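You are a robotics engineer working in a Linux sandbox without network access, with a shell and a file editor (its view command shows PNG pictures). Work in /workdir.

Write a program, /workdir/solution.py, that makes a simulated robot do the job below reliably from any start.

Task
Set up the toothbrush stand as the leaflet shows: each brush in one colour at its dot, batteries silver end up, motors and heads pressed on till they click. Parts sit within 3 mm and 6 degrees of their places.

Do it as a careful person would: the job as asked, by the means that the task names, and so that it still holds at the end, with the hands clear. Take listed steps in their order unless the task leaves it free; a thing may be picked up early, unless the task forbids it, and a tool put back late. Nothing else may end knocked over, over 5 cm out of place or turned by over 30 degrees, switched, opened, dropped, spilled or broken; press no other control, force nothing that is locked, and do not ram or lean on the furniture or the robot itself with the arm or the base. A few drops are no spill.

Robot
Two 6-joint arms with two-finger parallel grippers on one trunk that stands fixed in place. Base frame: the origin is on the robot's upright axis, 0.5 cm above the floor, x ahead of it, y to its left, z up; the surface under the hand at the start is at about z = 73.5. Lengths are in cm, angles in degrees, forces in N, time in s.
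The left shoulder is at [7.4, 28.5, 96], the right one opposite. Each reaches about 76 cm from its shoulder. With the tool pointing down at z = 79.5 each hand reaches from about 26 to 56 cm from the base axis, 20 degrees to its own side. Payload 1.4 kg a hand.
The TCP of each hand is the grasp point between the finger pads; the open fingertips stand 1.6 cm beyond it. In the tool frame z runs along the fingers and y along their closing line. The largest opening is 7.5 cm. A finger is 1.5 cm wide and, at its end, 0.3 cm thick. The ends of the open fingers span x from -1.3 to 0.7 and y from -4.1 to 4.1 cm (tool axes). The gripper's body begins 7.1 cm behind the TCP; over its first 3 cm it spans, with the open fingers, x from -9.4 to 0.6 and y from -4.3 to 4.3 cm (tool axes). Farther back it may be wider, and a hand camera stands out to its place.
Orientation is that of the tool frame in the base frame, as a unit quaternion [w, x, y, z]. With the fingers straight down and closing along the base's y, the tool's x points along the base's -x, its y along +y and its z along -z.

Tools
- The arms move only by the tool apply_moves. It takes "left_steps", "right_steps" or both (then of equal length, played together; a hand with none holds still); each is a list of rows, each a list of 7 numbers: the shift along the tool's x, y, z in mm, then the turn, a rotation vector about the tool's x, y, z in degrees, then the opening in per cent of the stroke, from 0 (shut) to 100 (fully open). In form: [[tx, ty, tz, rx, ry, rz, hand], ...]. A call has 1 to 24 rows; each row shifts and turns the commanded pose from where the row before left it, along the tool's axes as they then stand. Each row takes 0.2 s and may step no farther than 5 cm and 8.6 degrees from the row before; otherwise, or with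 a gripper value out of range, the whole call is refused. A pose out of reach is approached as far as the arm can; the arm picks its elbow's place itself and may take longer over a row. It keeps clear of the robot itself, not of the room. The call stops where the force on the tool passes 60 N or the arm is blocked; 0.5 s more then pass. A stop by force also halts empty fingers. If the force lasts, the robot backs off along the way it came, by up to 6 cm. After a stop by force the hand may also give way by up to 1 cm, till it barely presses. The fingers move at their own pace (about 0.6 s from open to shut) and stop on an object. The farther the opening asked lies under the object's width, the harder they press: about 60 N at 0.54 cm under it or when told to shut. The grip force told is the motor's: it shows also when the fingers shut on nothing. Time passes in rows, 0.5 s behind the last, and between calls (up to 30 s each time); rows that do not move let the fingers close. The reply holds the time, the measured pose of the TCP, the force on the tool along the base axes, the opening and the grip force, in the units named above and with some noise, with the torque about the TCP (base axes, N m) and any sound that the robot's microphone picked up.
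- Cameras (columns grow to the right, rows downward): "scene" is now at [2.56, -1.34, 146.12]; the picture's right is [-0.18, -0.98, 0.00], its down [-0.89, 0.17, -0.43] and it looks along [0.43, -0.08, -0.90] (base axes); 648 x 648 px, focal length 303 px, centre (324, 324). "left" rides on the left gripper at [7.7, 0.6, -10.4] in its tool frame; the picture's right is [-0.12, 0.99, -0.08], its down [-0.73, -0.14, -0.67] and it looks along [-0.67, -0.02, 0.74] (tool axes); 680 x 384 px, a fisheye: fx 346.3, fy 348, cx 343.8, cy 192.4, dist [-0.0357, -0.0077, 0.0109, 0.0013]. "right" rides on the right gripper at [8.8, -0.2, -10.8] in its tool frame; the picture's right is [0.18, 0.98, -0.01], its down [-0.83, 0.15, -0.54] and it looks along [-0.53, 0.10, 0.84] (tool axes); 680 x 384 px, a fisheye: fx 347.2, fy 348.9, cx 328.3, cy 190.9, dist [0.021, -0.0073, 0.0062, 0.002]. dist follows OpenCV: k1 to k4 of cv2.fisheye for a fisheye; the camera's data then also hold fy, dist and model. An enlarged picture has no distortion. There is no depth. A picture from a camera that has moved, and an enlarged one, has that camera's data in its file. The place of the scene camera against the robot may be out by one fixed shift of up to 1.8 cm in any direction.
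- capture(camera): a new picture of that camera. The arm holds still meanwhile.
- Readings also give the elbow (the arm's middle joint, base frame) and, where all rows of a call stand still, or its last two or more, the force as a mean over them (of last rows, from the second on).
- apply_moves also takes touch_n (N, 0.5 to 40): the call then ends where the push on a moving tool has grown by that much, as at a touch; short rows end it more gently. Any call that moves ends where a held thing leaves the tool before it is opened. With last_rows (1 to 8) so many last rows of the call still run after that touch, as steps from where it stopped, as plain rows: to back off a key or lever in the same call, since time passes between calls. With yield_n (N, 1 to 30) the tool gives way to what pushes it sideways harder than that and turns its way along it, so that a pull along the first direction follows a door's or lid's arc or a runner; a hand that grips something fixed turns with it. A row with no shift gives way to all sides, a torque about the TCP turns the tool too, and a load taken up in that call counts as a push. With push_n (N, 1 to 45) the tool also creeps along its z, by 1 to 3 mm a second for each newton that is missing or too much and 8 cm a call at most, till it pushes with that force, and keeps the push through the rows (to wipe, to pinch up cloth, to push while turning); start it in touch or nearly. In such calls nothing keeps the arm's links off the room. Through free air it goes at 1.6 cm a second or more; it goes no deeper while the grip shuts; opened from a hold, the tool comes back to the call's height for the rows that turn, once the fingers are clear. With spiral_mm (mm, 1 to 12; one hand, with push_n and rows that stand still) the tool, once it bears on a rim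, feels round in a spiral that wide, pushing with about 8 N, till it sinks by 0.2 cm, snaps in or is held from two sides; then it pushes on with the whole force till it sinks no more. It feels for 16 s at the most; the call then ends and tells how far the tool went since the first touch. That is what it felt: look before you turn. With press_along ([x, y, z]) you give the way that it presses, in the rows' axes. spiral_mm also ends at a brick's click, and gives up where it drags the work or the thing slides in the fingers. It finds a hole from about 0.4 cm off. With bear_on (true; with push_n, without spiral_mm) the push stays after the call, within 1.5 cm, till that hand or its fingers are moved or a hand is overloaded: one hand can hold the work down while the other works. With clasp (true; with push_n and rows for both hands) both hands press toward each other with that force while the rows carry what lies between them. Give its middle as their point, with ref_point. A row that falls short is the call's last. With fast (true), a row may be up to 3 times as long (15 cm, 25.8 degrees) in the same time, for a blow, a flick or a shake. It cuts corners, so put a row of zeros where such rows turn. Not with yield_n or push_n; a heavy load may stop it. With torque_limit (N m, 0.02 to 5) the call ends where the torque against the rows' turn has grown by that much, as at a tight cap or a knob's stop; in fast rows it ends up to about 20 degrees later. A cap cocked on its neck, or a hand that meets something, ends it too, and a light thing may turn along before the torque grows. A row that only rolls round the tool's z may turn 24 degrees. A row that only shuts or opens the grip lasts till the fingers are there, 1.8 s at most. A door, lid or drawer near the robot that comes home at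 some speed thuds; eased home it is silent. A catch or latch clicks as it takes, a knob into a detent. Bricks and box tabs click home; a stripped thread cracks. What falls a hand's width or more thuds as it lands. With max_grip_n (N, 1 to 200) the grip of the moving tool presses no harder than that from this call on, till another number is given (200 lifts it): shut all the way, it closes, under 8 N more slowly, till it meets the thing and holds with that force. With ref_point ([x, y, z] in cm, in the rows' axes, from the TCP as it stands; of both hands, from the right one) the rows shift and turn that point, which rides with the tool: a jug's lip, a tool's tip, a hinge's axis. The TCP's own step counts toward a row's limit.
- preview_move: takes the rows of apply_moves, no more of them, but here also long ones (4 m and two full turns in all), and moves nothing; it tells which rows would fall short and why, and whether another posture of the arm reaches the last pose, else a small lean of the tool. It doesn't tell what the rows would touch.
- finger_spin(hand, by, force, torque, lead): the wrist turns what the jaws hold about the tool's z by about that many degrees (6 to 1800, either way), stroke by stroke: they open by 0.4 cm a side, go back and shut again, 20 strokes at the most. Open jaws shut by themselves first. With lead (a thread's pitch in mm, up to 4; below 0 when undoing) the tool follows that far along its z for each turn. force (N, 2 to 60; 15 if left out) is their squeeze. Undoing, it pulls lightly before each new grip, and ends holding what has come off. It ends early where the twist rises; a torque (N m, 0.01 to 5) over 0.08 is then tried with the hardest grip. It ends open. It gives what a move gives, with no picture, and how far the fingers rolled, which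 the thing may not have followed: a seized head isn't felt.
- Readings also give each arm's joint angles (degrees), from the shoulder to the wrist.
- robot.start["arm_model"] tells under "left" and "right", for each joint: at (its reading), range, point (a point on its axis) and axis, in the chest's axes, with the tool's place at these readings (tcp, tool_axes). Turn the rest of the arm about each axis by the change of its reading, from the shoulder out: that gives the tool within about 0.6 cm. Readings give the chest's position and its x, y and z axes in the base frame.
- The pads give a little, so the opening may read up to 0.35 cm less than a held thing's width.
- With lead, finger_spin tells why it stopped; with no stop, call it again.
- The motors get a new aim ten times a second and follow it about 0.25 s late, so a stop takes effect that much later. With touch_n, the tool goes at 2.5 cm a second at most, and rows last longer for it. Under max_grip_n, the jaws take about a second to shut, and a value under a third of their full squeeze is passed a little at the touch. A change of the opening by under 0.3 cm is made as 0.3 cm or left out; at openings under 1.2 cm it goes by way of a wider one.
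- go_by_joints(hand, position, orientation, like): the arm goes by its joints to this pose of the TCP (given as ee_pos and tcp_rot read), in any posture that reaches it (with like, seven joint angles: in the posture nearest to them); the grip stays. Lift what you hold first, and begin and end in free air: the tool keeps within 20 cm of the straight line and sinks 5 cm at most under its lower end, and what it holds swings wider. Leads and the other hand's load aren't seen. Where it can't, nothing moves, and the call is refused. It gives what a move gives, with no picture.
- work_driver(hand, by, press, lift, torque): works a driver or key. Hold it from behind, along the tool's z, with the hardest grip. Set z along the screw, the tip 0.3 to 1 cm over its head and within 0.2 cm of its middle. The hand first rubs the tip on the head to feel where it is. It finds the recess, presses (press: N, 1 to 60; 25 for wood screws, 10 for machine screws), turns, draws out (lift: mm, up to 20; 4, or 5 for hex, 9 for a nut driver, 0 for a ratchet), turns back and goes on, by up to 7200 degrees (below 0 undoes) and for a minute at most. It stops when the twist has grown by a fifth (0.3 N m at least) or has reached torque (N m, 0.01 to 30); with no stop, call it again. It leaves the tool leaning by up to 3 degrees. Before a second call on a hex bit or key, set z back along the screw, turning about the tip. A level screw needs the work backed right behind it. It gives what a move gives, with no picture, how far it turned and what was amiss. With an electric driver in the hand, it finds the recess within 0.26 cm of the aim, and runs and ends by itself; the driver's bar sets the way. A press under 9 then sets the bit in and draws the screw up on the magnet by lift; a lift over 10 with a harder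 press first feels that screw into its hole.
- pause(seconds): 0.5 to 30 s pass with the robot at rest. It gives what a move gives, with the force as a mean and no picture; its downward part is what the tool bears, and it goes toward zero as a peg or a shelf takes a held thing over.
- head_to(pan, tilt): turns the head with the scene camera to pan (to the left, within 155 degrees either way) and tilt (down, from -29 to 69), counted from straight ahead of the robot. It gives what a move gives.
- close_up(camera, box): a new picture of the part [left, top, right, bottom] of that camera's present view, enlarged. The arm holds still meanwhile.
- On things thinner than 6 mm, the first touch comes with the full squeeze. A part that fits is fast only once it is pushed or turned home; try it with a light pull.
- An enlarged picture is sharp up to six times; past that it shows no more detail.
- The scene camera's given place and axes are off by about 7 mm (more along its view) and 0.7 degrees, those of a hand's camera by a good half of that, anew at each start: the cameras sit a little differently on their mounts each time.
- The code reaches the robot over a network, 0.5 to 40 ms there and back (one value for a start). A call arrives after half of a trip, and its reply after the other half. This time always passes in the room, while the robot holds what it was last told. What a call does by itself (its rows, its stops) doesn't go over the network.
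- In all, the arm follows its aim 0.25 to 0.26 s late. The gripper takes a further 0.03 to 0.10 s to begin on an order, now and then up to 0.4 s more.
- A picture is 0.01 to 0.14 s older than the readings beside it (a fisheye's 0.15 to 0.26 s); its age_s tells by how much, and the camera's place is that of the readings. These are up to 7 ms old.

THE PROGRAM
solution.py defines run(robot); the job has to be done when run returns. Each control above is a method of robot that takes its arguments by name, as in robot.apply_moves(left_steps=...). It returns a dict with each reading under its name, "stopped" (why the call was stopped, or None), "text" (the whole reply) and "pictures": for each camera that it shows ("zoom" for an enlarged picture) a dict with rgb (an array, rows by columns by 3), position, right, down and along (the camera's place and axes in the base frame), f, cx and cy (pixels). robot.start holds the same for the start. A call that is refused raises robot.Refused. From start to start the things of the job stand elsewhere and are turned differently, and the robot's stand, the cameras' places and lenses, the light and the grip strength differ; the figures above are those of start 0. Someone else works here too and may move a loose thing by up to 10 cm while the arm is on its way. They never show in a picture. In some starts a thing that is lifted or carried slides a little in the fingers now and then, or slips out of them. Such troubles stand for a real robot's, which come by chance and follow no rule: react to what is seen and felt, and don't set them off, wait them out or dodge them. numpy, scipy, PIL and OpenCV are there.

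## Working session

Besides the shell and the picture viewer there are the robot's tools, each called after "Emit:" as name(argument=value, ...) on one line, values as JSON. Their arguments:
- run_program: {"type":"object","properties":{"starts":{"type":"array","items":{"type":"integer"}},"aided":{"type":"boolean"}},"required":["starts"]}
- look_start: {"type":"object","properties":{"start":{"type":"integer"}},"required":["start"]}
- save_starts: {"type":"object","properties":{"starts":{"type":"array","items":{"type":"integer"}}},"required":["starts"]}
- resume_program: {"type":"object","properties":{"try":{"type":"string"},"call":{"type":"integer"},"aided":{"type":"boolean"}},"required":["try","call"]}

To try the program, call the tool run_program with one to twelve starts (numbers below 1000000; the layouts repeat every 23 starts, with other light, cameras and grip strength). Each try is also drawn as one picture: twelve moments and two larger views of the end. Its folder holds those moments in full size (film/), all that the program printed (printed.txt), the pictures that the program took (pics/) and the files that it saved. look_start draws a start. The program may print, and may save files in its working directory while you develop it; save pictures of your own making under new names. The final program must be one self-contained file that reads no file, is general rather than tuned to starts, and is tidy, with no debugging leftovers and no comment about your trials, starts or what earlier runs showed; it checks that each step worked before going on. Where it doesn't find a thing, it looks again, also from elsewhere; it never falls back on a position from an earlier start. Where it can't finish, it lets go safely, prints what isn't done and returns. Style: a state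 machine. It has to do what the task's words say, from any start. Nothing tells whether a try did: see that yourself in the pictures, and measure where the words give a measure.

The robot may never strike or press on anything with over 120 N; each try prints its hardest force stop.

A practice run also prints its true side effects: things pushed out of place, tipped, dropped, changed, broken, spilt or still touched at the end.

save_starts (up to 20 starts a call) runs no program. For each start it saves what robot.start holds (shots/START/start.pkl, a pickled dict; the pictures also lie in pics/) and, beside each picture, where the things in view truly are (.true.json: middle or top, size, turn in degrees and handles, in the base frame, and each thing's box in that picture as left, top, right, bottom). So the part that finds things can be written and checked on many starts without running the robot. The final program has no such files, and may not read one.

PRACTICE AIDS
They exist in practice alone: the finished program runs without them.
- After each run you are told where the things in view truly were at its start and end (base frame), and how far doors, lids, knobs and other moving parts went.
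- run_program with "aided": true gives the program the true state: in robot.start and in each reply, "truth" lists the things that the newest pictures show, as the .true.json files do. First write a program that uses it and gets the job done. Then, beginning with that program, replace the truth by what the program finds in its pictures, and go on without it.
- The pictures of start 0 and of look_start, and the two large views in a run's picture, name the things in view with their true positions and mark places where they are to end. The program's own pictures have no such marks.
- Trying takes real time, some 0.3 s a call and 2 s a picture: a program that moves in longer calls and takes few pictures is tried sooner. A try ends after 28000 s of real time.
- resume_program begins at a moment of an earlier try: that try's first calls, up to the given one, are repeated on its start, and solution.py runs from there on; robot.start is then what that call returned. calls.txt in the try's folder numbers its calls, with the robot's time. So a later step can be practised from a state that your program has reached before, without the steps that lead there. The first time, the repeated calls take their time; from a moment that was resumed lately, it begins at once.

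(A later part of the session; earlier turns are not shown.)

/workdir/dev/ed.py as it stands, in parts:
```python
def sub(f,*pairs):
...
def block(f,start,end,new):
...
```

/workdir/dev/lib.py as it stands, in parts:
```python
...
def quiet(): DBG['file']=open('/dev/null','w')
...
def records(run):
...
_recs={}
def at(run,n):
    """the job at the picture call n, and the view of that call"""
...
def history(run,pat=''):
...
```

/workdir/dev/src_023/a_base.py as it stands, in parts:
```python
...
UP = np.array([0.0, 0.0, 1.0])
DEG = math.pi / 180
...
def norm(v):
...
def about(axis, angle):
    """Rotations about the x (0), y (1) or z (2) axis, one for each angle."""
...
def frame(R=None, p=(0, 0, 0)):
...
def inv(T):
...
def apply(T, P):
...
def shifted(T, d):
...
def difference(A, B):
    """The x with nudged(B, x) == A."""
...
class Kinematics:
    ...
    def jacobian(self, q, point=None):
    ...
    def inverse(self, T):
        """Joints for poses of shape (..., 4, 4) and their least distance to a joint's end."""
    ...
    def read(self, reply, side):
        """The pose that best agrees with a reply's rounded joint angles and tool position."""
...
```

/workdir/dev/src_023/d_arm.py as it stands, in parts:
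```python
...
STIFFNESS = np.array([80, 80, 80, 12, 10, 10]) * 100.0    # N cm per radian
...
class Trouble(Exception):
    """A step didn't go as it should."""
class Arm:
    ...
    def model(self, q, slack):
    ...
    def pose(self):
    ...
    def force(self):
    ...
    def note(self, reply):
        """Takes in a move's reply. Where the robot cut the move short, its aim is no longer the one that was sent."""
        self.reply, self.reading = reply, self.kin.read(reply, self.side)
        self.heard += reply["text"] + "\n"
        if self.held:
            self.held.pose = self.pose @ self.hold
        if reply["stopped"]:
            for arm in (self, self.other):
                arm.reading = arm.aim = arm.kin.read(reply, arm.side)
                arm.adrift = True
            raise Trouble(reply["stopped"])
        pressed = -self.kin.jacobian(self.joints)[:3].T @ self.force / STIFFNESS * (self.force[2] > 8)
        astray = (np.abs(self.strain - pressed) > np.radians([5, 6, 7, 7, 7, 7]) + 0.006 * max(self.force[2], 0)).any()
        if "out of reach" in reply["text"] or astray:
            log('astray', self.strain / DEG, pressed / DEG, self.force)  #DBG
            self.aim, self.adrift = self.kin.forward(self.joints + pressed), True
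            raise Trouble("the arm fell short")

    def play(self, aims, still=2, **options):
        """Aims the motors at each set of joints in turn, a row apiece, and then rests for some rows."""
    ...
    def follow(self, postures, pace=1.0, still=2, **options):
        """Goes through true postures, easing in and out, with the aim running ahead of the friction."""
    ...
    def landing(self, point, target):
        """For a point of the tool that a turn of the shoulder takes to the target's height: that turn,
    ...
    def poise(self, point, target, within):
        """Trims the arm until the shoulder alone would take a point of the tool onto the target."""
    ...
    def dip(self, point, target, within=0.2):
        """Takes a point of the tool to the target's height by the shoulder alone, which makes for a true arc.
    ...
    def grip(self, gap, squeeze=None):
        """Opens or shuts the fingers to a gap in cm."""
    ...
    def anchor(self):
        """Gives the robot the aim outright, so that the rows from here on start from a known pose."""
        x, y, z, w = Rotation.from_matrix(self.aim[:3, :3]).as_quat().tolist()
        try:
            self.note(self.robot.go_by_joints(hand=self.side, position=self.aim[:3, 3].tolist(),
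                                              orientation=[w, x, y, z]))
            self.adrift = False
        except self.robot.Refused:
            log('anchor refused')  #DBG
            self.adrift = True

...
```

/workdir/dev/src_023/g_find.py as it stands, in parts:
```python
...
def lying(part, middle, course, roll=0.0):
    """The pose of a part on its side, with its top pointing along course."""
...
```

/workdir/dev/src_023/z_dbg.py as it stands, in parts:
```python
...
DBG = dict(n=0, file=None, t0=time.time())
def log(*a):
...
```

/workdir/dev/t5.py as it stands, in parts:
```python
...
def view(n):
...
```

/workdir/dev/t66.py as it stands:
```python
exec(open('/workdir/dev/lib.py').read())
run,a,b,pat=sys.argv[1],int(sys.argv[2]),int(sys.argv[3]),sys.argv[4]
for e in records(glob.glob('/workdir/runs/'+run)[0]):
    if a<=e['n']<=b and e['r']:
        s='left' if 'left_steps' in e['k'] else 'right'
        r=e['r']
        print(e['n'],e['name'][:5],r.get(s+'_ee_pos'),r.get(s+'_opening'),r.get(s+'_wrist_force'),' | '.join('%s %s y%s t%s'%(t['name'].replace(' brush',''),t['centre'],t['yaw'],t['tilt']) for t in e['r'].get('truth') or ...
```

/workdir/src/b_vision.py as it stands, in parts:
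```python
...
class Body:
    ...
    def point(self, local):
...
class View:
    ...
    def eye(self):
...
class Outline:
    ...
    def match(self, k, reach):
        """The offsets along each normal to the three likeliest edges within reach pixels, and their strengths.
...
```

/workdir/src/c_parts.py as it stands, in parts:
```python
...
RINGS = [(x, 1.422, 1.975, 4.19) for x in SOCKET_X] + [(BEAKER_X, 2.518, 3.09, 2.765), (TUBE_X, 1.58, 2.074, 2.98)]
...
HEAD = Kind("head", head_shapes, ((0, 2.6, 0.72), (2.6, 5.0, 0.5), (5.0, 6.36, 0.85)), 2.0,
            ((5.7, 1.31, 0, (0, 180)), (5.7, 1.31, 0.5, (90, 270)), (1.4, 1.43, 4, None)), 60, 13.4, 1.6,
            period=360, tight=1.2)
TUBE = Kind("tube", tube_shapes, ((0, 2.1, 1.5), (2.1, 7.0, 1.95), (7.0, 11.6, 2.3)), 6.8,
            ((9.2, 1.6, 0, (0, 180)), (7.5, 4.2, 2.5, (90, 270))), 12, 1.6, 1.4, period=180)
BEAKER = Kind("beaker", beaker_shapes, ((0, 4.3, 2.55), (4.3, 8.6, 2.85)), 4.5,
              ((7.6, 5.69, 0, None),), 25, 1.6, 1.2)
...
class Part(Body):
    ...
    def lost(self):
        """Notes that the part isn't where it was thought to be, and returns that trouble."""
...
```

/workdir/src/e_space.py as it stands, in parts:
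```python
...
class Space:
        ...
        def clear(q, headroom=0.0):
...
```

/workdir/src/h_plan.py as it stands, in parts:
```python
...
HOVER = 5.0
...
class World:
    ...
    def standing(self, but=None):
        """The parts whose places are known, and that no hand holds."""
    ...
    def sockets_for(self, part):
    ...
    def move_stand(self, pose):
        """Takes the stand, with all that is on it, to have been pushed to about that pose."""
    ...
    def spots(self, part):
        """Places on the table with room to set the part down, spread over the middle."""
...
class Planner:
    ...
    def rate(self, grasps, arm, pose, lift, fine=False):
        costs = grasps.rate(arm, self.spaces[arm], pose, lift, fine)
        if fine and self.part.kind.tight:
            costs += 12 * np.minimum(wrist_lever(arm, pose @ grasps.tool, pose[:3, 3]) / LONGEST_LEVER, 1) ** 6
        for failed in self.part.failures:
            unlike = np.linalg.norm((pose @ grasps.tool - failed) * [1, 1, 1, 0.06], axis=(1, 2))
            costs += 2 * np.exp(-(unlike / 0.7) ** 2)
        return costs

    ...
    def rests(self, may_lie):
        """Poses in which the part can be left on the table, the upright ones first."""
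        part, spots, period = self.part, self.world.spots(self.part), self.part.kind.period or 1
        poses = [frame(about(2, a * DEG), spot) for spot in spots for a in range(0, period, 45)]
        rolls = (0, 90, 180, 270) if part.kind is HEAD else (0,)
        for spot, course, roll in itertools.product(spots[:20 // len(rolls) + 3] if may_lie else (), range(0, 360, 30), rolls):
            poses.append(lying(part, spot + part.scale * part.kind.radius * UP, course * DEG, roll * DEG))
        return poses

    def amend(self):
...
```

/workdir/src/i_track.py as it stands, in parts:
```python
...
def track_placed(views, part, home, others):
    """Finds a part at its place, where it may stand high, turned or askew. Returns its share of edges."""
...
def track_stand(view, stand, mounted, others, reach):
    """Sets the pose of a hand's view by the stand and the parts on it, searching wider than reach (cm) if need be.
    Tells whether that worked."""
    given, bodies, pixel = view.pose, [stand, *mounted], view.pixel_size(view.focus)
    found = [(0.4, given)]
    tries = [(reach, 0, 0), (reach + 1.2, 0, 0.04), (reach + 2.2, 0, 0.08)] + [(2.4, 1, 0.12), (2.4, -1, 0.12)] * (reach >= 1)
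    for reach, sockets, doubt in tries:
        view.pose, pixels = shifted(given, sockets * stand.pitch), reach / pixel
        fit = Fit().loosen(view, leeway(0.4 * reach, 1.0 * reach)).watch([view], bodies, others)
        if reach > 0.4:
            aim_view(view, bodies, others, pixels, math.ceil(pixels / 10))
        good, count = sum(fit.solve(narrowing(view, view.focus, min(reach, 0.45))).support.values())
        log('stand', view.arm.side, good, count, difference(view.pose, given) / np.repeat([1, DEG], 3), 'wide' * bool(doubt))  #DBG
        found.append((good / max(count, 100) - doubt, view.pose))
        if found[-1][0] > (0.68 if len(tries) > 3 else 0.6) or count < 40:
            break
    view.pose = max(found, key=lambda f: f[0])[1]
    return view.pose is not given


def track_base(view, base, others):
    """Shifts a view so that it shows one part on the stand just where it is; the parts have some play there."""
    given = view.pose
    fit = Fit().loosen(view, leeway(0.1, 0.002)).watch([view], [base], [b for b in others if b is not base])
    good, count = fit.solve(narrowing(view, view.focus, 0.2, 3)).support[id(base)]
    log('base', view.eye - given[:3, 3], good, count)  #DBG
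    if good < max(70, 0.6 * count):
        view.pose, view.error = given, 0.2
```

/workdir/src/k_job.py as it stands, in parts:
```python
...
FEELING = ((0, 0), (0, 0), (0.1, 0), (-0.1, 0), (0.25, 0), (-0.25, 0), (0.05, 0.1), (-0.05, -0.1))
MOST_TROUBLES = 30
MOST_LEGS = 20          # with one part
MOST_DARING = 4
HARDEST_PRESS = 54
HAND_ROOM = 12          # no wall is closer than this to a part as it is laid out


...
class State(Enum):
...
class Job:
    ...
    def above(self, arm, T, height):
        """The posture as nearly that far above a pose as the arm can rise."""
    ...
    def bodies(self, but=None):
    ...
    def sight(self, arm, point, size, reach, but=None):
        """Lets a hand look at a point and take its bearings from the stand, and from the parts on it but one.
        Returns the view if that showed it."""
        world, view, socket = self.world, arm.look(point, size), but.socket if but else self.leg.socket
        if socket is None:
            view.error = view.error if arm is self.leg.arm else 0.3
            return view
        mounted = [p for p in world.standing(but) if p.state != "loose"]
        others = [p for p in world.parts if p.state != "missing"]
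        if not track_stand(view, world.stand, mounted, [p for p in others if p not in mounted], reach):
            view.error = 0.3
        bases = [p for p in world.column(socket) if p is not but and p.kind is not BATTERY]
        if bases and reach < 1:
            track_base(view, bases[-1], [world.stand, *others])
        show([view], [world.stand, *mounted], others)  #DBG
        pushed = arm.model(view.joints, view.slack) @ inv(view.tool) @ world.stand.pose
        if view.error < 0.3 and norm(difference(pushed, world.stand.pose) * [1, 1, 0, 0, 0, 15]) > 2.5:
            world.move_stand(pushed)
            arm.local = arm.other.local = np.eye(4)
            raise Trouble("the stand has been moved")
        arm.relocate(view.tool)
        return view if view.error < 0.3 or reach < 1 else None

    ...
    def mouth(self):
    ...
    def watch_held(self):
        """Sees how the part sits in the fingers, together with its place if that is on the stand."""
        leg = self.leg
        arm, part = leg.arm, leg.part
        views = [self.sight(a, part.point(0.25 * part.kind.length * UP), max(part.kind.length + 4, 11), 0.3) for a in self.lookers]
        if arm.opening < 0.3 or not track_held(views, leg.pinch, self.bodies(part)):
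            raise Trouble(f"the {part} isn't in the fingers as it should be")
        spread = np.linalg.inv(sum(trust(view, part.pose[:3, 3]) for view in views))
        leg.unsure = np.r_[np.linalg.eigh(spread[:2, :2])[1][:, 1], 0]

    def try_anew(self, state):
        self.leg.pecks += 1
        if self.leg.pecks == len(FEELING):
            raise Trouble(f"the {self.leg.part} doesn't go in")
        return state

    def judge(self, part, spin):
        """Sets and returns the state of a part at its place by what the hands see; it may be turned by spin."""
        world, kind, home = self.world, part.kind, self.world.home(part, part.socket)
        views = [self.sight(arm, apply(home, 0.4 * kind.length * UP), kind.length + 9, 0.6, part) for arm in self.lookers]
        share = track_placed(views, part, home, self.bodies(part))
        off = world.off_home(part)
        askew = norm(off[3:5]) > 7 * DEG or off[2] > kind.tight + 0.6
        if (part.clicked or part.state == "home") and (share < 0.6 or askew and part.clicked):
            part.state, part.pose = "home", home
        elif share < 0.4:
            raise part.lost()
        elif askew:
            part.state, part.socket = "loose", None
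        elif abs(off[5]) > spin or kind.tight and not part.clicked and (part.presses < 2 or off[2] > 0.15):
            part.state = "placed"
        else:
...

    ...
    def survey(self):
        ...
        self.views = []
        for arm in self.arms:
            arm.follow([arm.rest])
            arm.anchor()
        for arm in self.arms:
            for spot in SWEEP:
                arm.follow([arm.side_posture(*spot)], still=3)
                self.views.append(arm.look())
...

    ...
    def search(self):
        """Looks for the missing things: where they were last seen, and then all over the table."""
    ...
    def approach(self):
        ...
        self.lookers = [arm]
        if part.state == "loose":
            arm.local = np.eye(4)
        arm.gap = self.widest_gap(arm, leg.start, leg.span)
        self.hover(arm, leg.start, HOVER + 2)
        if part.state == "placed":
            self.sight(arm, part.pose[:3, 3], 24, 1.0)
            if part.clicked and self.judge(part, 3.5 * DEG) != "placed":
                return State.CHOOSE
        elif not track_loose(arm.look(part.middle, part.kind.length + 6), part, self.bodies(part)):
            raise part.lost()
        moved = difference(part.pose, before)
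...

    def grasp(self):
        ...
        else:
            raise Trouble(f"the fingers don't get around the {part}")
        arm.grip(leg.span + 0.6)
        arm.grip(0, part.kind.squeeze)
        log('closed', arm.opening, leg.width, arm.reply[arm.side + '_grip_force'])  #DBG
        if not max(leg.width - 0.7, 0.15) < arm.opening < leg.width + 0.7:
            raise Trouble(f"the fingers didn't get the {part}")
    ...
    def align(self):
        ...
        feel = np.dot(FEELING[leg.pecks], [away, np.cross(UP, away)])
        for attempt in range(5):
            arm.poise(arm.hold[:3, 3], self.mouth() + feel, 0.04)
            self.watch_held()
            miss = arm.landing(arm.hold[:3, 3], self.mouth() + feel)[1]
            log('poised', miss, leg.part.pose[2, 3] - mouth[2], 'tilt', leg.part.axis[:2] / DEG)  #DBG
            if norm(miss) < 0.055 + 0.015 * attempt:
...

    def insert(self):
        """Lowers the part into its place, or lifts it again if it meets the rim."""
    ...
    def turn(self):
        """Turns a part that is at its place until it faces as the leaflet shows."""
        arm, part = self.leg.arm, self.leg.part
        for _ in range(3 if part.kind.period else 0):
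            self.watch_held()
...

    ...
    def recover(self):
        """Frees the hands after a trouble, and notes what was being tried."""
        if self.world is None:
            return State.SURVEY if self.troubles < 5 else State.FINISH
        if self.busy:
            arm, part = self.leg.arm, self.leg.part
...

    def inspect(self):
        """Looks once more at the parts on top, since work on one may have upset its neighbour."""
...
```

```bash
cd /workdir && python3 - <<'E'
exec(open('/workdir/dev/lib.py').read())
for run,ns,s in (('028_start100',(1036,1038,1040,1042,1043,1062,1063),'right'),('028_start103',(125,128,129,130,131),'left')):
  for e in records('/workdir/runs/'+run):
    if e['n'] in ns and e['r']:
        r=e['r']; print(e['n'],e['name'],len(e['k'].get(s+'_steps',[])),r.get(s+'_ee_pos'),r.get(s+'_joint angles'),r.get(s+'_wrist_force'),r['stopped'],[l[:150] for l in r['text'].splitlines() if not re.match(r'(left|right|time|chest|head |truth)',l)][:2])
history('028_start103','stand')
E
python3 dev/t42.py 028_start100 right 1028 1040 | cut -c1-130; python3 dev/t66.py 028_start103 123 131 'red.*handle|stand' | cut -c1-170; grep -n "def read" -A8 src/a_base.py
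```

```text
1036 apply_moves 22 [58.07, -35.01, 89.15] [-4.8, 63.1, 0.0, 28.0, 74.3, 86.7, -21.5] [2.9, -0.3, 2.3] None []
1038 capture 0 None None None None ['taken']
1040 apply_moves 2 [56.38, -24.53, 87.98] [7.3, 60.3, 0.0, 35.7, 77.7, 106.6, 63.6] [11.2, 1.3, 1.1] None []
1042 apply_moves 24 [74.38, -31.87, 99.99] [-8.2, 76.7, 0.0, -0.2, 40.4, 56.7, -19.5] [-2.8, 1.0, 0.4] None []
1043 apply_moves 5 [74.49, -31.89, 99.85] [-8.2, 76.7, 0.0, 0.2, 39.9, 56.6, -19.6] [-2.4, 1.2, 0.0] None []
1062 apply_moves 6 [70.91, -31.5, 93.51] [-8.4, 74.8, 0.0, 8.8, 49.4, 56.6, -18.3] [0.7, 0.1, -1.4] None []
1063 go_by_joints 0 [70.62, -31.18, 93.35] [-8.2, 74.1, 0.0, 10.2, 49.7, 56.6, -18.3] [-1.1, 0.4, -3.3] None []
125 apply_moves 3 [41.78, -9.07, 83.47] [47.3, 54.1, 0.0, 58.8, 45.7, 87.8, -4.7] [-5.1, 4.9, 0.1] None []
128 apply_moves 9 [41.72, -9.27, 81.91] [47.5, 54.4, 0.0, 62.1, 41.4, 88.2, -4.7] [3.0, -4.0, 8.0] None []
129 apply_moves 5 [41.73, -9.28, 81.91] [47.5, 54.4, 0.0, 62.1, 41.4, 88.2, -4.7] [2.9, -3.6, 8.6] None []
130 apply_moves 9 [43.53, -10.95, 89.55] [47.5, 45.1, 0.0, 64.9, 36.1, 88.7, -4.7] [1.1, -0.3, -2.7] None []
131 apply_moves 5 [43.53, -10.95, 89.55] [47.5, 45.1, 0.0, 64.9, 36.1, 88.7, -4.7] [0.7, 0.5, -3.5] None []
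0 toothbrush stand [41.1, -8.2, 76.7] -20.0 0 [74.8, 78.7]
130 toothbrush stand [42.8, -9.9, 76.7] -21.0 0 [74.8, 78.7]
1030 q [-25.07  42.59 -45.27 -53.25   2.85  53.87] strain [-0.5  1.6  1.  -1.8  0.4  0.7] [0.2, -0.3, 1.6]
1031 q [-0.03  0.01  0.2  -0.64 -0.07 -0.02] strain [-0.5  1.6  0.8 -1.1  0.5  0.7] [0.2, 0.5, 1.5]
1033 q [0. 0. 0. 0. 0. 0.] strain [-0.5  1.6  0.8 -1.1  0.5  0.7] [0.6, 0.5, 3.0]
1034 q [ 0.04 -2.24 -5.19  8.74  0.15  0.03] strain [-0.5 -2.4 -1.   0.7  0.3  0.7] [-0.7, 0.8, -2.5]
1035 q [-0.01 -0.09  0.2  -0.23 -0.01  0.05] strain [-0.5 -2.3 -1.2  0.9  0.3  0.6] [-1.7, 0.5, -3.5]
1036 q [  3.59   7.13 -30.86  75.26  30.15  -3.93] strain [ 0.4  0.4 -0.1  0.7  0.6 -0.7] [2.9, -0.3, 2.3]
1037 q [0. 0. 0. 0. 0. 0.] strain [ 0.4  0.4 -0.1  0.7  0.6 -0.7] [2.4, -0.5, 1.2]
1039 q [12.07 -2.94  7.97  3.3  19.91 85.12] strain [ 0.4 -2.1  0.7  0.2  0.9  0.8] [10.6, 1.2, 1.7]
1040 q [0. 0. 0. 0. 0. 0.] strain [ 0.4 -2.1  0.7  0.2  0.9  0.8] [11.2, 1.3, 1.1]
123 close None None None toothbrush stand [41.1, -8.2, 76.7] y-20.0 t0 | red handle [42.4, -8.6, 83.1] y22.0 t1
124 apply [41.74, -9.08, 84.09] 2.42 [-3.3, 4.5, 0.3] toothbrush stand [41.1, -8.2, 76.7] y-20.0 t0 | red handle [42.2, -8.4, 81.8] y22.0 t1
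125 apply [41.78, -9.07, 83.47] 2.42 [-5.1, 4.9, 0.1] toothbrush stand [41.1, -8.2, 76.7] y-20.0 t0 | red handle [42.2, -8.4, 81.2] y22.0 t1
126 close None None None toothbrush stand [41.1, -8.2, 76.7] y-20.0 t0 | red handle [42.2, -8.4, 81.2] y22.0 t1
127 close None None None toothbrush stand [41.1, -8.2, 76.7] y-20.0 t0 | red handle [42.2, -8.4, 81.2] y22.0 t1
128 apply [41.72, -9.27, 81.91] 2.42 [3.0, -4.0, 8.0] toothbrush stand [41.1, -8.2, 76.7] y-20.0 t0 | red handle [42.3, -8.4, 79.7] y22.0 t1
129 apply [41.73, -9.28, 81.91] 2.42 [2.9, -3.6, 8.6] toothbrush stand [41.1, -8.2, 76.7] y-20.0 t0 | red handle [42.3, -8.4, 79.7] y22.0 t1
130 apply [43.53, -10.95, 89.55] 2.42 [1.1, -0.3, -2.7] toothbrush stand [42.8, -9.9, 76.7] y-21.0 t0 | red handle [44.3, -10.4, 86.8] y22.0 t11
131 apply [43.53, -10.95, 89.55] 2.42 [0.7, 0.5, -3.5] toothbrush stand [42.8, -9.9, 76.7] y-21.0 t0 | red handle [44.3, -10.4, 86.8] y22.0 t11
199:    def read(self, reply, side):
200-        """The pose that best agrees with a reply's rounded joint angles and tool position."""
201-        q = self.sense * np.radians(np.delete(reply[side + "_joint angles"], 2) - [0, 0, 0, 0, 90, 0])
202-        J, miss = self.jacobian(q)[:3], reply[side + "_ee_pos"] - self.forward(q)[:3, 3]
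203-        return self.forward(q + J.T @ np.linalg.solve(J @ J.T + 300 * np.eye(3), miss))
```

```bash
cd /workdir && cat > dev/t68.py <<'E'
import glob,re,collections,sys
import numpy as np
P=collections.defaultdict(list); H=[]
for f in glob.glob('/workdir/runs/%s/log.txt'%sys.argv[1]):
    seq=[]
    for l in open(f):
        if '== ' in l: seq=[]
        m=re.search(r'poised \[(.*?)\] (\S+)',l)
        if m:
            seq.append(np.array(m.group(1).split(),float))
            if len(seq)==1: H.append(float(m.group(2)))
            if len(seq)>1: P[len(seq)-1].append(np.r_[seq[-2],seq[-1]])
for k,v in P.items():
    v=np.array(v); a,b=v[:,:2],v[:,2:]
    r=(a*b).sum(1)/(a*a).sum(1)
    print(k,len(v),'gain',np.round(np.percentile(r,[10,25,50,75,90]),2),'rms',np.sqrt((a**2).sum(1).mean()).round(2),np.sqrt((b**2).sum(1).mean()).round(2))
print('heights',np.percentile(H,[0,1,5,25,50,75,95,100]))
E
python3 dev/t68.py '02[2348]*'; cat dev/ed.py; sed -n '/^class Part/,/^class Stand/p' src/c_parts.py | head -60
```

```text
1 405 gain [-0.8  -0.5  -0.24  0.04  0.42] rms 0.21 0.11
2 198 gain [-1.12 -0.79 -0.41 -0.03  0.38] rms 0.15 0.11
3 89 gain [-1.17 -0.85 -0.45 -0.06  0.31] rms 0.16 0.16
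4 33 gain [-1.05 -0.73 -0.51  0.08  0.74] rms 0.25 0.17
heights [-1.26   -0.1399  0.07    0.6     0.77    0.92    1.15    4.28  ]
def sub(f,*pairs):
    import glob
    p=glob.glob('/workdir/src/%s*.py'%f)[0]; s=open(p).read()
    for a,b in zip(pairs[::2],pairs[1::2]):
        assert s.count(a)==1,(s.count(a),a)
        s=s.replace(a,b)
    open(p,'w').write(s)
def block(f,start,end,new):
    import glob
    p=glob.glob('/workdir/src/%s*.py'%f)[0]; s=open(p).read()
    assert s.count(start)==1,(s.count(start),start)
    a=s.index(start); b=s.index(end,a+len(start)) if end else len(s)
    open(p,'w').write(s[:a]+new+s[b:])
class Part(Body):
    """A part of the set. Its state is "missing", "loose", "held", "placed" (at its place) or "home"."""

    def __init__(self, kind, colour, pose=None, scale=1.0):
        super().__init__(kind.shapes(colour), pose, scale)
        self.kind, self.colour, self.state = kind, colour, "missing"
        self.socket, self.clicked = None, False
        self.sought = self.legs = self.presses = 0
        self.failures = []      # the tool's poses at the tries that went wrong

    def __str__(self):
        return self.kind.name if self.colour not in COLOURS else f"{self.colour} {self.kind.name}"

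    @property
    def axis(self):
        return self.pose[:3, 2]

    @property
    def middle(self):
        return self.point(self.kind.length / 2 * UP)

    @property
    def upright(self):
        return self.axis[2] > 0.9

    def swung(self, angle, height=None):
        """Its pose when turned on the table about a spot on its axis, or else the one where it is held."""
        pivot = self.point((height or self.kind.grips[0][0]) * UP)
        return frame(about(2, angle), pivot) @ frame(p=-pivot) @ self.pose

    def lost(self):
        """Notes that the part isn't where it was thought to be, and returns that trouble."""
        self.state, self.socket, self.clicked, self.sought = "missing", None, False, 0
        return Trouble(f"the {self} isn't where it was")

    def skin(self):
        """Points all over the part, in its own axes."""
        return self.scale * np.vstack([oval(r, r, h, 6 if r < 1 else 10) for low, high, r in self.kind.tiers
                                       for h in np.linspace(low, high, 2 + int((high - low) / 3))])


def finger_shapes(opening):
    tip = [(0.53, 0, 1.6), (0.53, 0.28, 1.6), (-0.7, 0, 1.6), (-0.7, 0.28, 1.6)]
    kink = [(0.5, 0, -0.92), (0.5, 0.73, -0.92), (-2.45, -0.03, -0.92), (-2.45, 0.44, -0.92)]
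    root = [(0.65, 0.3, -5.4), (0.65, 2.43, -5.4), (-6.5, 0.53, -3.6), (-6.5, 1.2, -3.6), (-6.5, 0.3, -5.4)]
    return [Hull([(x, side * (opening / 2 + t), z) for x, t, z in piece], "robot")
            for side in (1, -1) for piece in (tip + kink, kink + root)]


def palm_shapes(opening):
    half = opening / 2 + 3.6
    outline = ((1.2, -5.0), (1.2, -10), (-9.5, -10), (-9.5, -3.3))
    return [Hull([(x, y, z) for x, z in outline for y in (-half, half)], "robot")]


def rod(a, b, r):
    length = norm(b - a)
    return Lathe([(0, -r, "robot"), (r, -r, "robot"), (r, length + r, "robot"), (0, length + r, "robot")],
                 frame(turn_onto(UP, b - a), a))
```

```bash
cd /workdir && cp -r src dev/src_028 && cat > dev/p14.py <<'E'
import sys; sys.path.insert(0,'/workdir/dev')
from ed import *
sub('d_',
'''        pressed = -self.kin.jacobian(self.joints)[:3].T @ self.force / STIFFNESS * (self.force[2] > 8)
        astray = (np.abs(self.strain - pressed) > np.radians([5, 6, 7, 7, 7, 7]) + 0.006 * max(self.force[2], 0)).any()
        if "out of reach" in reply["text"] or astray:
''',
'''        pressed = -self.kin.jacobian(self.joints)[:3].T @ self.force / STIFFNESS * (self.force[2] > 8)
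        pressed = np.clip(self.strain, np.minimum(pressed, 0), np.maximum(pressed, 0))
        astray = (np.abs(self.strain - pressed) > np.radians([5, 6, 7, 7, 7, 7]) + 0.006 * max(self.force[2], 0)).any()
        if "out of reach" in reply["text"] or astray:
''',
'''        try:
            self.note(self.robot.go_by_joints(hand=self.side, position=self.aim[:3, 3].tolist(),
                                              orientation=[w, x, y, z]))
''',
'''        try:
            self.note(self.robot.go_by_joints(hand=self.side, position=self.aim[:3, 3].tolist(), orientation=[w, x, y, z],
                                              like=self.kin.as_read(self.kin.inverse(self.aim)[0])))
''')
sub('a_',
'''    def read(self, reply, side):
''',
'''    def as_read(self, q):
        """Joints as the robot counts them."""
        return np.insert(np.degrees(self.sense * q) + [0, 0, 0, 0, 90, 0], 2, 0).tolist()

    def read(self, reply, side):
''')
sub('k_',
'''        if not track_stand(view, world.stand, mounted, [p for p in others if p not in mounted], reach):
            view.error = 0.3
        bases''',
'''        given = view.pose
        share = track_stand(view, world.stand, mounted, [p for p in others if p not in mounted], reach)
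        pushed = arm.model(view.joints, view.slack) @ inv(view.tool) @ world.stand.pose
        moved = norm(difference(pushed, world.stand.pose) * [1, 1, 0, 0, 0, 15]) > 2.5
        if moved and share > 0.68:
            world.move_stand(pushed)
            arm.local = arm.other.local = np.eye(4)
            raise Trouble("the stand has been moved")
        if moved or not share:
            view.pose, view.error = given, 0.3
        bases''',
'''        pushed = arm.model(view.joints, view.slack) @ inv(view.tool) @ world.stand.pose
        if view.error < 0.3 and norm(difference(pushed, world.stand.pose) * [1, 1, 0, 0, 0, 15]) > 2.5:
            world.move_stand(pushed)
            arm.local = arm.other.local = np.eye(4)
            raise Trouble("the stand has been moved")
        arm.relocate''',
'''        arm.relocate''',
'''        arm.grip(leg.span + 0.6)
        arm.grip(0, part.kind.squeeze)
''',
'''        arm.poise(leg.pinch, apply(part.pose, grip), 0.1)
        arm.grip(leg.span + 0.6)
        arm.grip(0, LIGHT_GRIP if part.kind is HEAD else part.kind.squeeze)
''',
'''< arm.opening < leg.width + 0.7:''', '''< arm.opening < leg.width + 0.35:''',
'''        if part.state == "placed":
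            return State.TURN
        part.state = "held"
        arm.follow([self.above(arm, arm.pose, h) for h in (1.5, 3)], 0.5, 0)
        return State.CARRY
''',
'''        if part.state == "loose":
            part.state = "held"
            arm.follow([self.above(arm, arm.pose, h) for h in (1.5, 3)], 0.5, 0)
        if part.kind is HEAD:
            arm.grip(0, part.kind.squeeze)
            log('squeezed', arm.opening, arm.reply[arm.side + '_grip_force'])  #DBG
        return State.CARRY if part.state == "held" else State.TURN
''',
'''HARDEST_PRESS = 54
''',
'''HARDEST_PRESS = 54
LIGHT_GRIP = 6          # till a head is lifted; a firm one would wedge it against the holder
''',
'''        for attempt in range(5):
            arm.poise(arm.hold[:3, 3], self.mouth() + feel, 0.04)
''',
'''        miss = np.zeros(2)
        for attempt in range(5):
            if leg.part.pose[2, 3] < mouth[2] + 0.3:
                arm.dip(arm.hold[:3, 3], mouth + 0.7 * UP, 0.3)
            arm.poise(arm.hold[:3, 3], mouth + feel + np.r_[OVERSHOOT * miss, 0], 0.04)
''',
'''            miss = arm.landing(arm.hold[:3, 3], self.mouth() + feel)[1]
''',
'''            miss = arm.landing(arm.hold[:3, 3], mouth + feel)[1]
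''',
'''MOST_TROUBLES = 30
''',
'''OVERSHOOT = 0.28        # the share of a small step that the play in the joints adds to it
MOST_TROUBLES = 30
''')
block('k_','''            arm, part = self.leg.arm, self.leg.part
            part.failures.append(arm.pose)''','''    def inspect''',
'''            leg = self.leg
            arm, part = leg.arm, leg.part
            part.failures.append(arm.pose)
            arm.play([], 5)
            dropped = arm.held and arm.opening < 0.15 + 0.3 * leg.width
            over_place = leg.socket is not None and norm((part.pose - leg.goal)[:2, 3]) < 2
            if arm.held and (part.state == "placed" or dropped and over_place):
                return State.RELEASE
            if dropped:
                part.lost()
            if part.state != "held" and (arm.held or not arm.gap):
                arm.held = None
                arm.grip(arm.opening + 1.5)
            arm.follow([self.above(arm, arm.pose, h) for h in (1.5, 3, HOVER)], 0.4)
            arm.anchor()
        return State.CHOOSE

''')
sub('k_',
'''        if self.world is None:
            return State.SURVEY if self.troubles < 5 else State.FINISH
''',
'''        for arm in self.arms:
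            if arm.adrift:
                arm.anchor()
        if self.world is None:
            return State.SURVEY if self.troubles < 5 else State.FINISH
''')
sub('i_',
'''    Tells whether that worked."""''','''    Returns their share of edges, or 0 if it didn't work."""''',
'''    view.pose = max(found, key=lambda f: f[0])[1]
    return view.pose is not given
''',
'''    share, view.pose = max(found, key=lambda f: f[0])
    return 0 if view.pose is given else share
''')
sub('h_',
'''        rolls = (0, 90, 180, 270) if part.kind is HEAD else (0,)
        for spot, course, roll in itertools.product(spots[:20 // len(rolls) + 3] if may_lie else (), range(0, 360, 30), rolls):
            poses.append(lying(part, spot + part.scale * part.kind.radius * UP, course * DEG, roll * DEG))
        return poses
''',
'''        flat = lying(part, part.scale * part.kind.radius * UP, 0)
        if part.state == "loose" and not part.upright and part.kind.period:     # it stays on the face that it lies on
            flat = shifted(part.pose, part.scale * part.kind.radius * UP - part.point(part.kind.patch * UP))
        return poses + [frame(about(2, a * DEG), spot) @ flat for spot in spots * may_lie for a in range(0, 360, 30)]
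''',
'''            unlike = np.linalg.norm((pose @ grasps.tool - failed) * [1, 1, 1, 0.06], axis=(1, 2))
            costs += 2 * np.exp(-(unlike / 0.7) ** 2)
''',
'''            for weight, sizes in ((2, [0.7, 0.7, 0.7, 12]), (1, [9, 9, 9, 2.5])):     # turned alike, or at the same spot
                costs += weight * np.exp(-np.linalg.norm((pose @ grasps.tool - failed) / sizes, axis=(1, 2)) ** 2)
''')
E
python3 dev/p14.py && python3 dev/build.py && grep -n "lying(" src/*.py | cut -c1-170; sed -n '/^TUBE/,/^STEPS/p' src/c_parts.py; cat > dev/t69.py <<'E'
# shares of track_placed for parts that are absent
exec(open('/workdir/dev/lib.py').read())
quiet()
import collections
D=collections.defaultdict(list); T=collections.defaultdict(list)
for run in sorted(glob.glob('/workdir/runs/'+sys.argv[1])):
    for l in open(run+'/log.txt'):
        m=re.match(r'\[(\d+)\] check (?:\w+ )?(\w+) \[(.*?)\]',l)
        if not m: continue
        T[m.group(2)].append(max(map(float,m.group(3).split())))
        n=int(m.group(1))
        if len(D[m.group(2)])>=14: continue
        try: (_,v1),(job,v2)=at(run,n-1),at(run,n)
        except Exception as e: continue
        w=job.world; done=job.leg.part
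        cand=[p for p in w.parts if p.state=='loose' and (p.kind is done.kind or done.kind is HEAD and p.kind in(TUBE,BEAKER))]
        cand=[(p,s) for p in cand for s in w.sockets_for(p) if abs(RINGS[s][0]-RINGS[done.socket][0])<7]
        for part,s in cand[:2]:
            home=w.home(part,s); part.socket=s
            mounted=[p for p in w.standing(part) if p.state!='loose']
            for v in (v1,v2): track_stand(v,w.stand,mounted,[],0.6)
            sh=track_placed([v1,v2],part,home,job.bodies(part)); part.socket=None
            D[part.kind.name].append(round(sh,2))
    _recs.clear()
for k in T: print(k,'true',np.sort(T[k])[:8],'absent',sorted(map(float,D[k])))
E
timeout 560 python3 dev/t69.py '024*'
```

```text
2868 lines
src/g_find.py:27:def lying(part, middle, course, roll=0.0):
src/g_find.py:103:                          [lying(part, view.on_level(uv, table + scale * kind.radius), a * DEG) for a in range(0, 360, 24)]):
src/h_plan.py:247:        flat = lying(part, part.scale * part.kind.radius * UP, 0)
TUBE = Kind("tube", tube_shapes, ((0, 2.1, 1.5), (2.1, 7.0, 1.95), (7.0, 11.6, 2.3)), 6.8,
            ((9.2, 1.6, 0, (0, 180)), (7.5, 4.2, 2.5, (90, 270))), 12, 1.6, 1.4, period=180)
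BEAKER = Kind("beaker", beaker_shapes, ((0, 4.3, 2.55), (4.3, 8.6, 2.85)), 4.5,
              ((7.6, 5.69, 0, None),), 25, 1.6, 1.2)
STEPS = ((HANDLE,), (BATTERY,), (MOTOR,), (HEAD,), (TUBE, BEAKER))
handle true [0.85 0.88 0.9  0.9  0.9  0.91 0.91 0.91] absent [0.1, 0.11, 0.19, 0.21, 0.22, 0.25, 0.25, 0.27, 0.32, 0.33, 0.35, 0.35, 0.36, 0.38]
battery true [0.84 0.88 0.9  0.9  0.9  0.9  0.9  0.91] absent [0.2, 0.26, 0.27, 0.27, 0.3, 0.31, 0.31, 0.32, 0.34, 0.36, 0.37, 0.37, 0.41, 0.61]
motor true [0.91 0.93 0.93 0.93 0.93 0.93 0.93 0.94] absent [0.11, 0.15, 0.15, 0.16, 0.17, 0.18, 0.2, 0.21, 0.22, 0.23, 0.24, 0.25, 0.27, 0.33]
head true [0.86 0.87 0.89 0.9  0.9  0.91 0.92 0.92] absent [0.03, 0.1, 0.13, 0.13, 0.17, 0.21, 0.22, 0.23, 0.25, 0.29, 0.31, 0.31, 0.32, 0.35]
tube true [0.76 0.8  0.85 0.86 0.86 0.88 0.89 0.9 ] absent [0.06, 0.08, 0.15, 0.17, 0.18, 0.22]
beaker true [0.73 0.77 0.77 0.78 0.8  0.82 0.83 0.83] absent [0.01, 0.08, 0.12, 0.15, 0.21, 0.36, 0.48]
```

```bash
cd /workdir && python3 - <<'E'
import glob,re
o=[]
for f in glob.glob('/workdir/runs/02*/log.txt'):
    for l in open(f):
        m=re.match(r'\[(\d+)\] check (.*?) \[(.*?)\]',l)
        if m: o.append((max(map(float,m.group(3).split())),f.split('/')[3],m.group(1),m.group(2)))
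o.sort(); print(len(o)); print(*o[:16],sep='\n')
E
sed -i 's/        elif share < 0.4:/        elif share < 0.5:/' src/k_job.py; python3 dev/build.py; cat src/z_dbg.py | head -60
```

```text
734
(0.23, '028_start100', '802', 'green head')
(0.28, '028_start105', '855', 'blue head')
(0.3, '022_start15', '670', 'blue head')
(0.57, '022_start16', '909', 'beaker')
(0.58, '023_start21', '151', 'blue handle')
(0.6, '020_start1', '851', 'beaker')
(0.69, '022_start20', '913', 'tube')
(0.71, '020_start8', '781', 'beaker')
(0.71, '023_start21', '205', 'blue handle')
(0.71, '028_start107', '756', 'blue head')
(0.72, '020_start5', '783', 'beaker')
(0.73, '024_start24', '852', 'beaker')
(0.74, '022_start20', '894', 'tube')
(0.74, '023_start3', '937', 'tube')
(0.74, '028_start106', '1037', 'beaker')
(0.75, '020_start6', '852', 'tube')
2868 lines


import pickle, time, resource
np.set_printoptions(precision=2, suppress=True, linewidth=200)
DBG = dict(n=0, file=None, t0=time.time())


def log(*a):
    if DBG['file'] is None:
        DBG['file'] = open('log.txt', 'w')
    print('[%d]' % DBG['n'], *[('%.2f' % x if isinstance(x, float) else x) for x in a], file=DBG['file'], flush=True)


class Recorder:
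    def __init__(s, robot):
        s.r, s.start, s.Refused = robot, robot.start, robot.Refused
        s.f = None if getattr(robot, '__dict__', {}).get('replay') else open('rec.pkl', 'wb')
        DBG['rec'] = s
        s.rec('start', {}, robot.start)

    def rec(s, name, k, r):
        if s.f:
            d = None if r is None else dict(r, pictures={c: {a: b for a, b in p.items() if a != 'rgb'} for c, p in r['pictures'].items()})
            pickle.dump(dict(n=DBG['n'], name=name, k=k, r=d), s.f); s.f.flush()

    def __getattr__(s, name):
        def call(**k):
            DBG['n'] += 1
            try: r = getattr(s.r, name)(**k)
            except s.Refused as e:
                log('REFUSED', name, str(e)[:200]); s.rec(name, k, None); raise
            s.rec(name, k, r)
            extra = [l for l in r['text'].split('\n') if l and not l.startswith(('left_', 'right_', 'time_s', 'chest', 'head pan')) and 'joints allow' not in l and 'stops so far' not in l]
            if name not in ('capture', 'close_up') and (extra or r['stopped']): log('REPLY', r['stopped'], extra)
            return r
        return call


class JobPickler(pickle.Pickler):
    def persistent_id(s, o):
        if isinstance(o, Recorder): return 'robot'
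        if s.light and isinstance(o, np.ndarray) and o.dtype == np.uint8: return o.shape
        if isinstance(o, Kind): return o.name.upper()
        if isinstance(o, type) and globals().get(o.__name__) is o and o.__name__ not in ('Rotation', 'ConvexHull'): return o.__name__

    def reducer_override(s, o):
        if isinstance(o, View):
            d = dict(o.__dict__, levels={}, glimpses={}, drawn=None, paints=None, open=None, dark=None)
            return (object.__new__, (type(o),), d)
        if type(o).__name__ in globals() and globals()[type(o).__name__] is type(o):
            return (object.__new__, (type(o),), dict(o.__dict__))
        return NotImplemented


class JobUnpickler(pickle.Unpickler):
    def persistent_load(s, k):
        return np.zeros(k, np.uint8) if isinstance(k, tuple) else s.robot if k == 'robot' else globals()[k]


def checkpoint(job, last=False):
```

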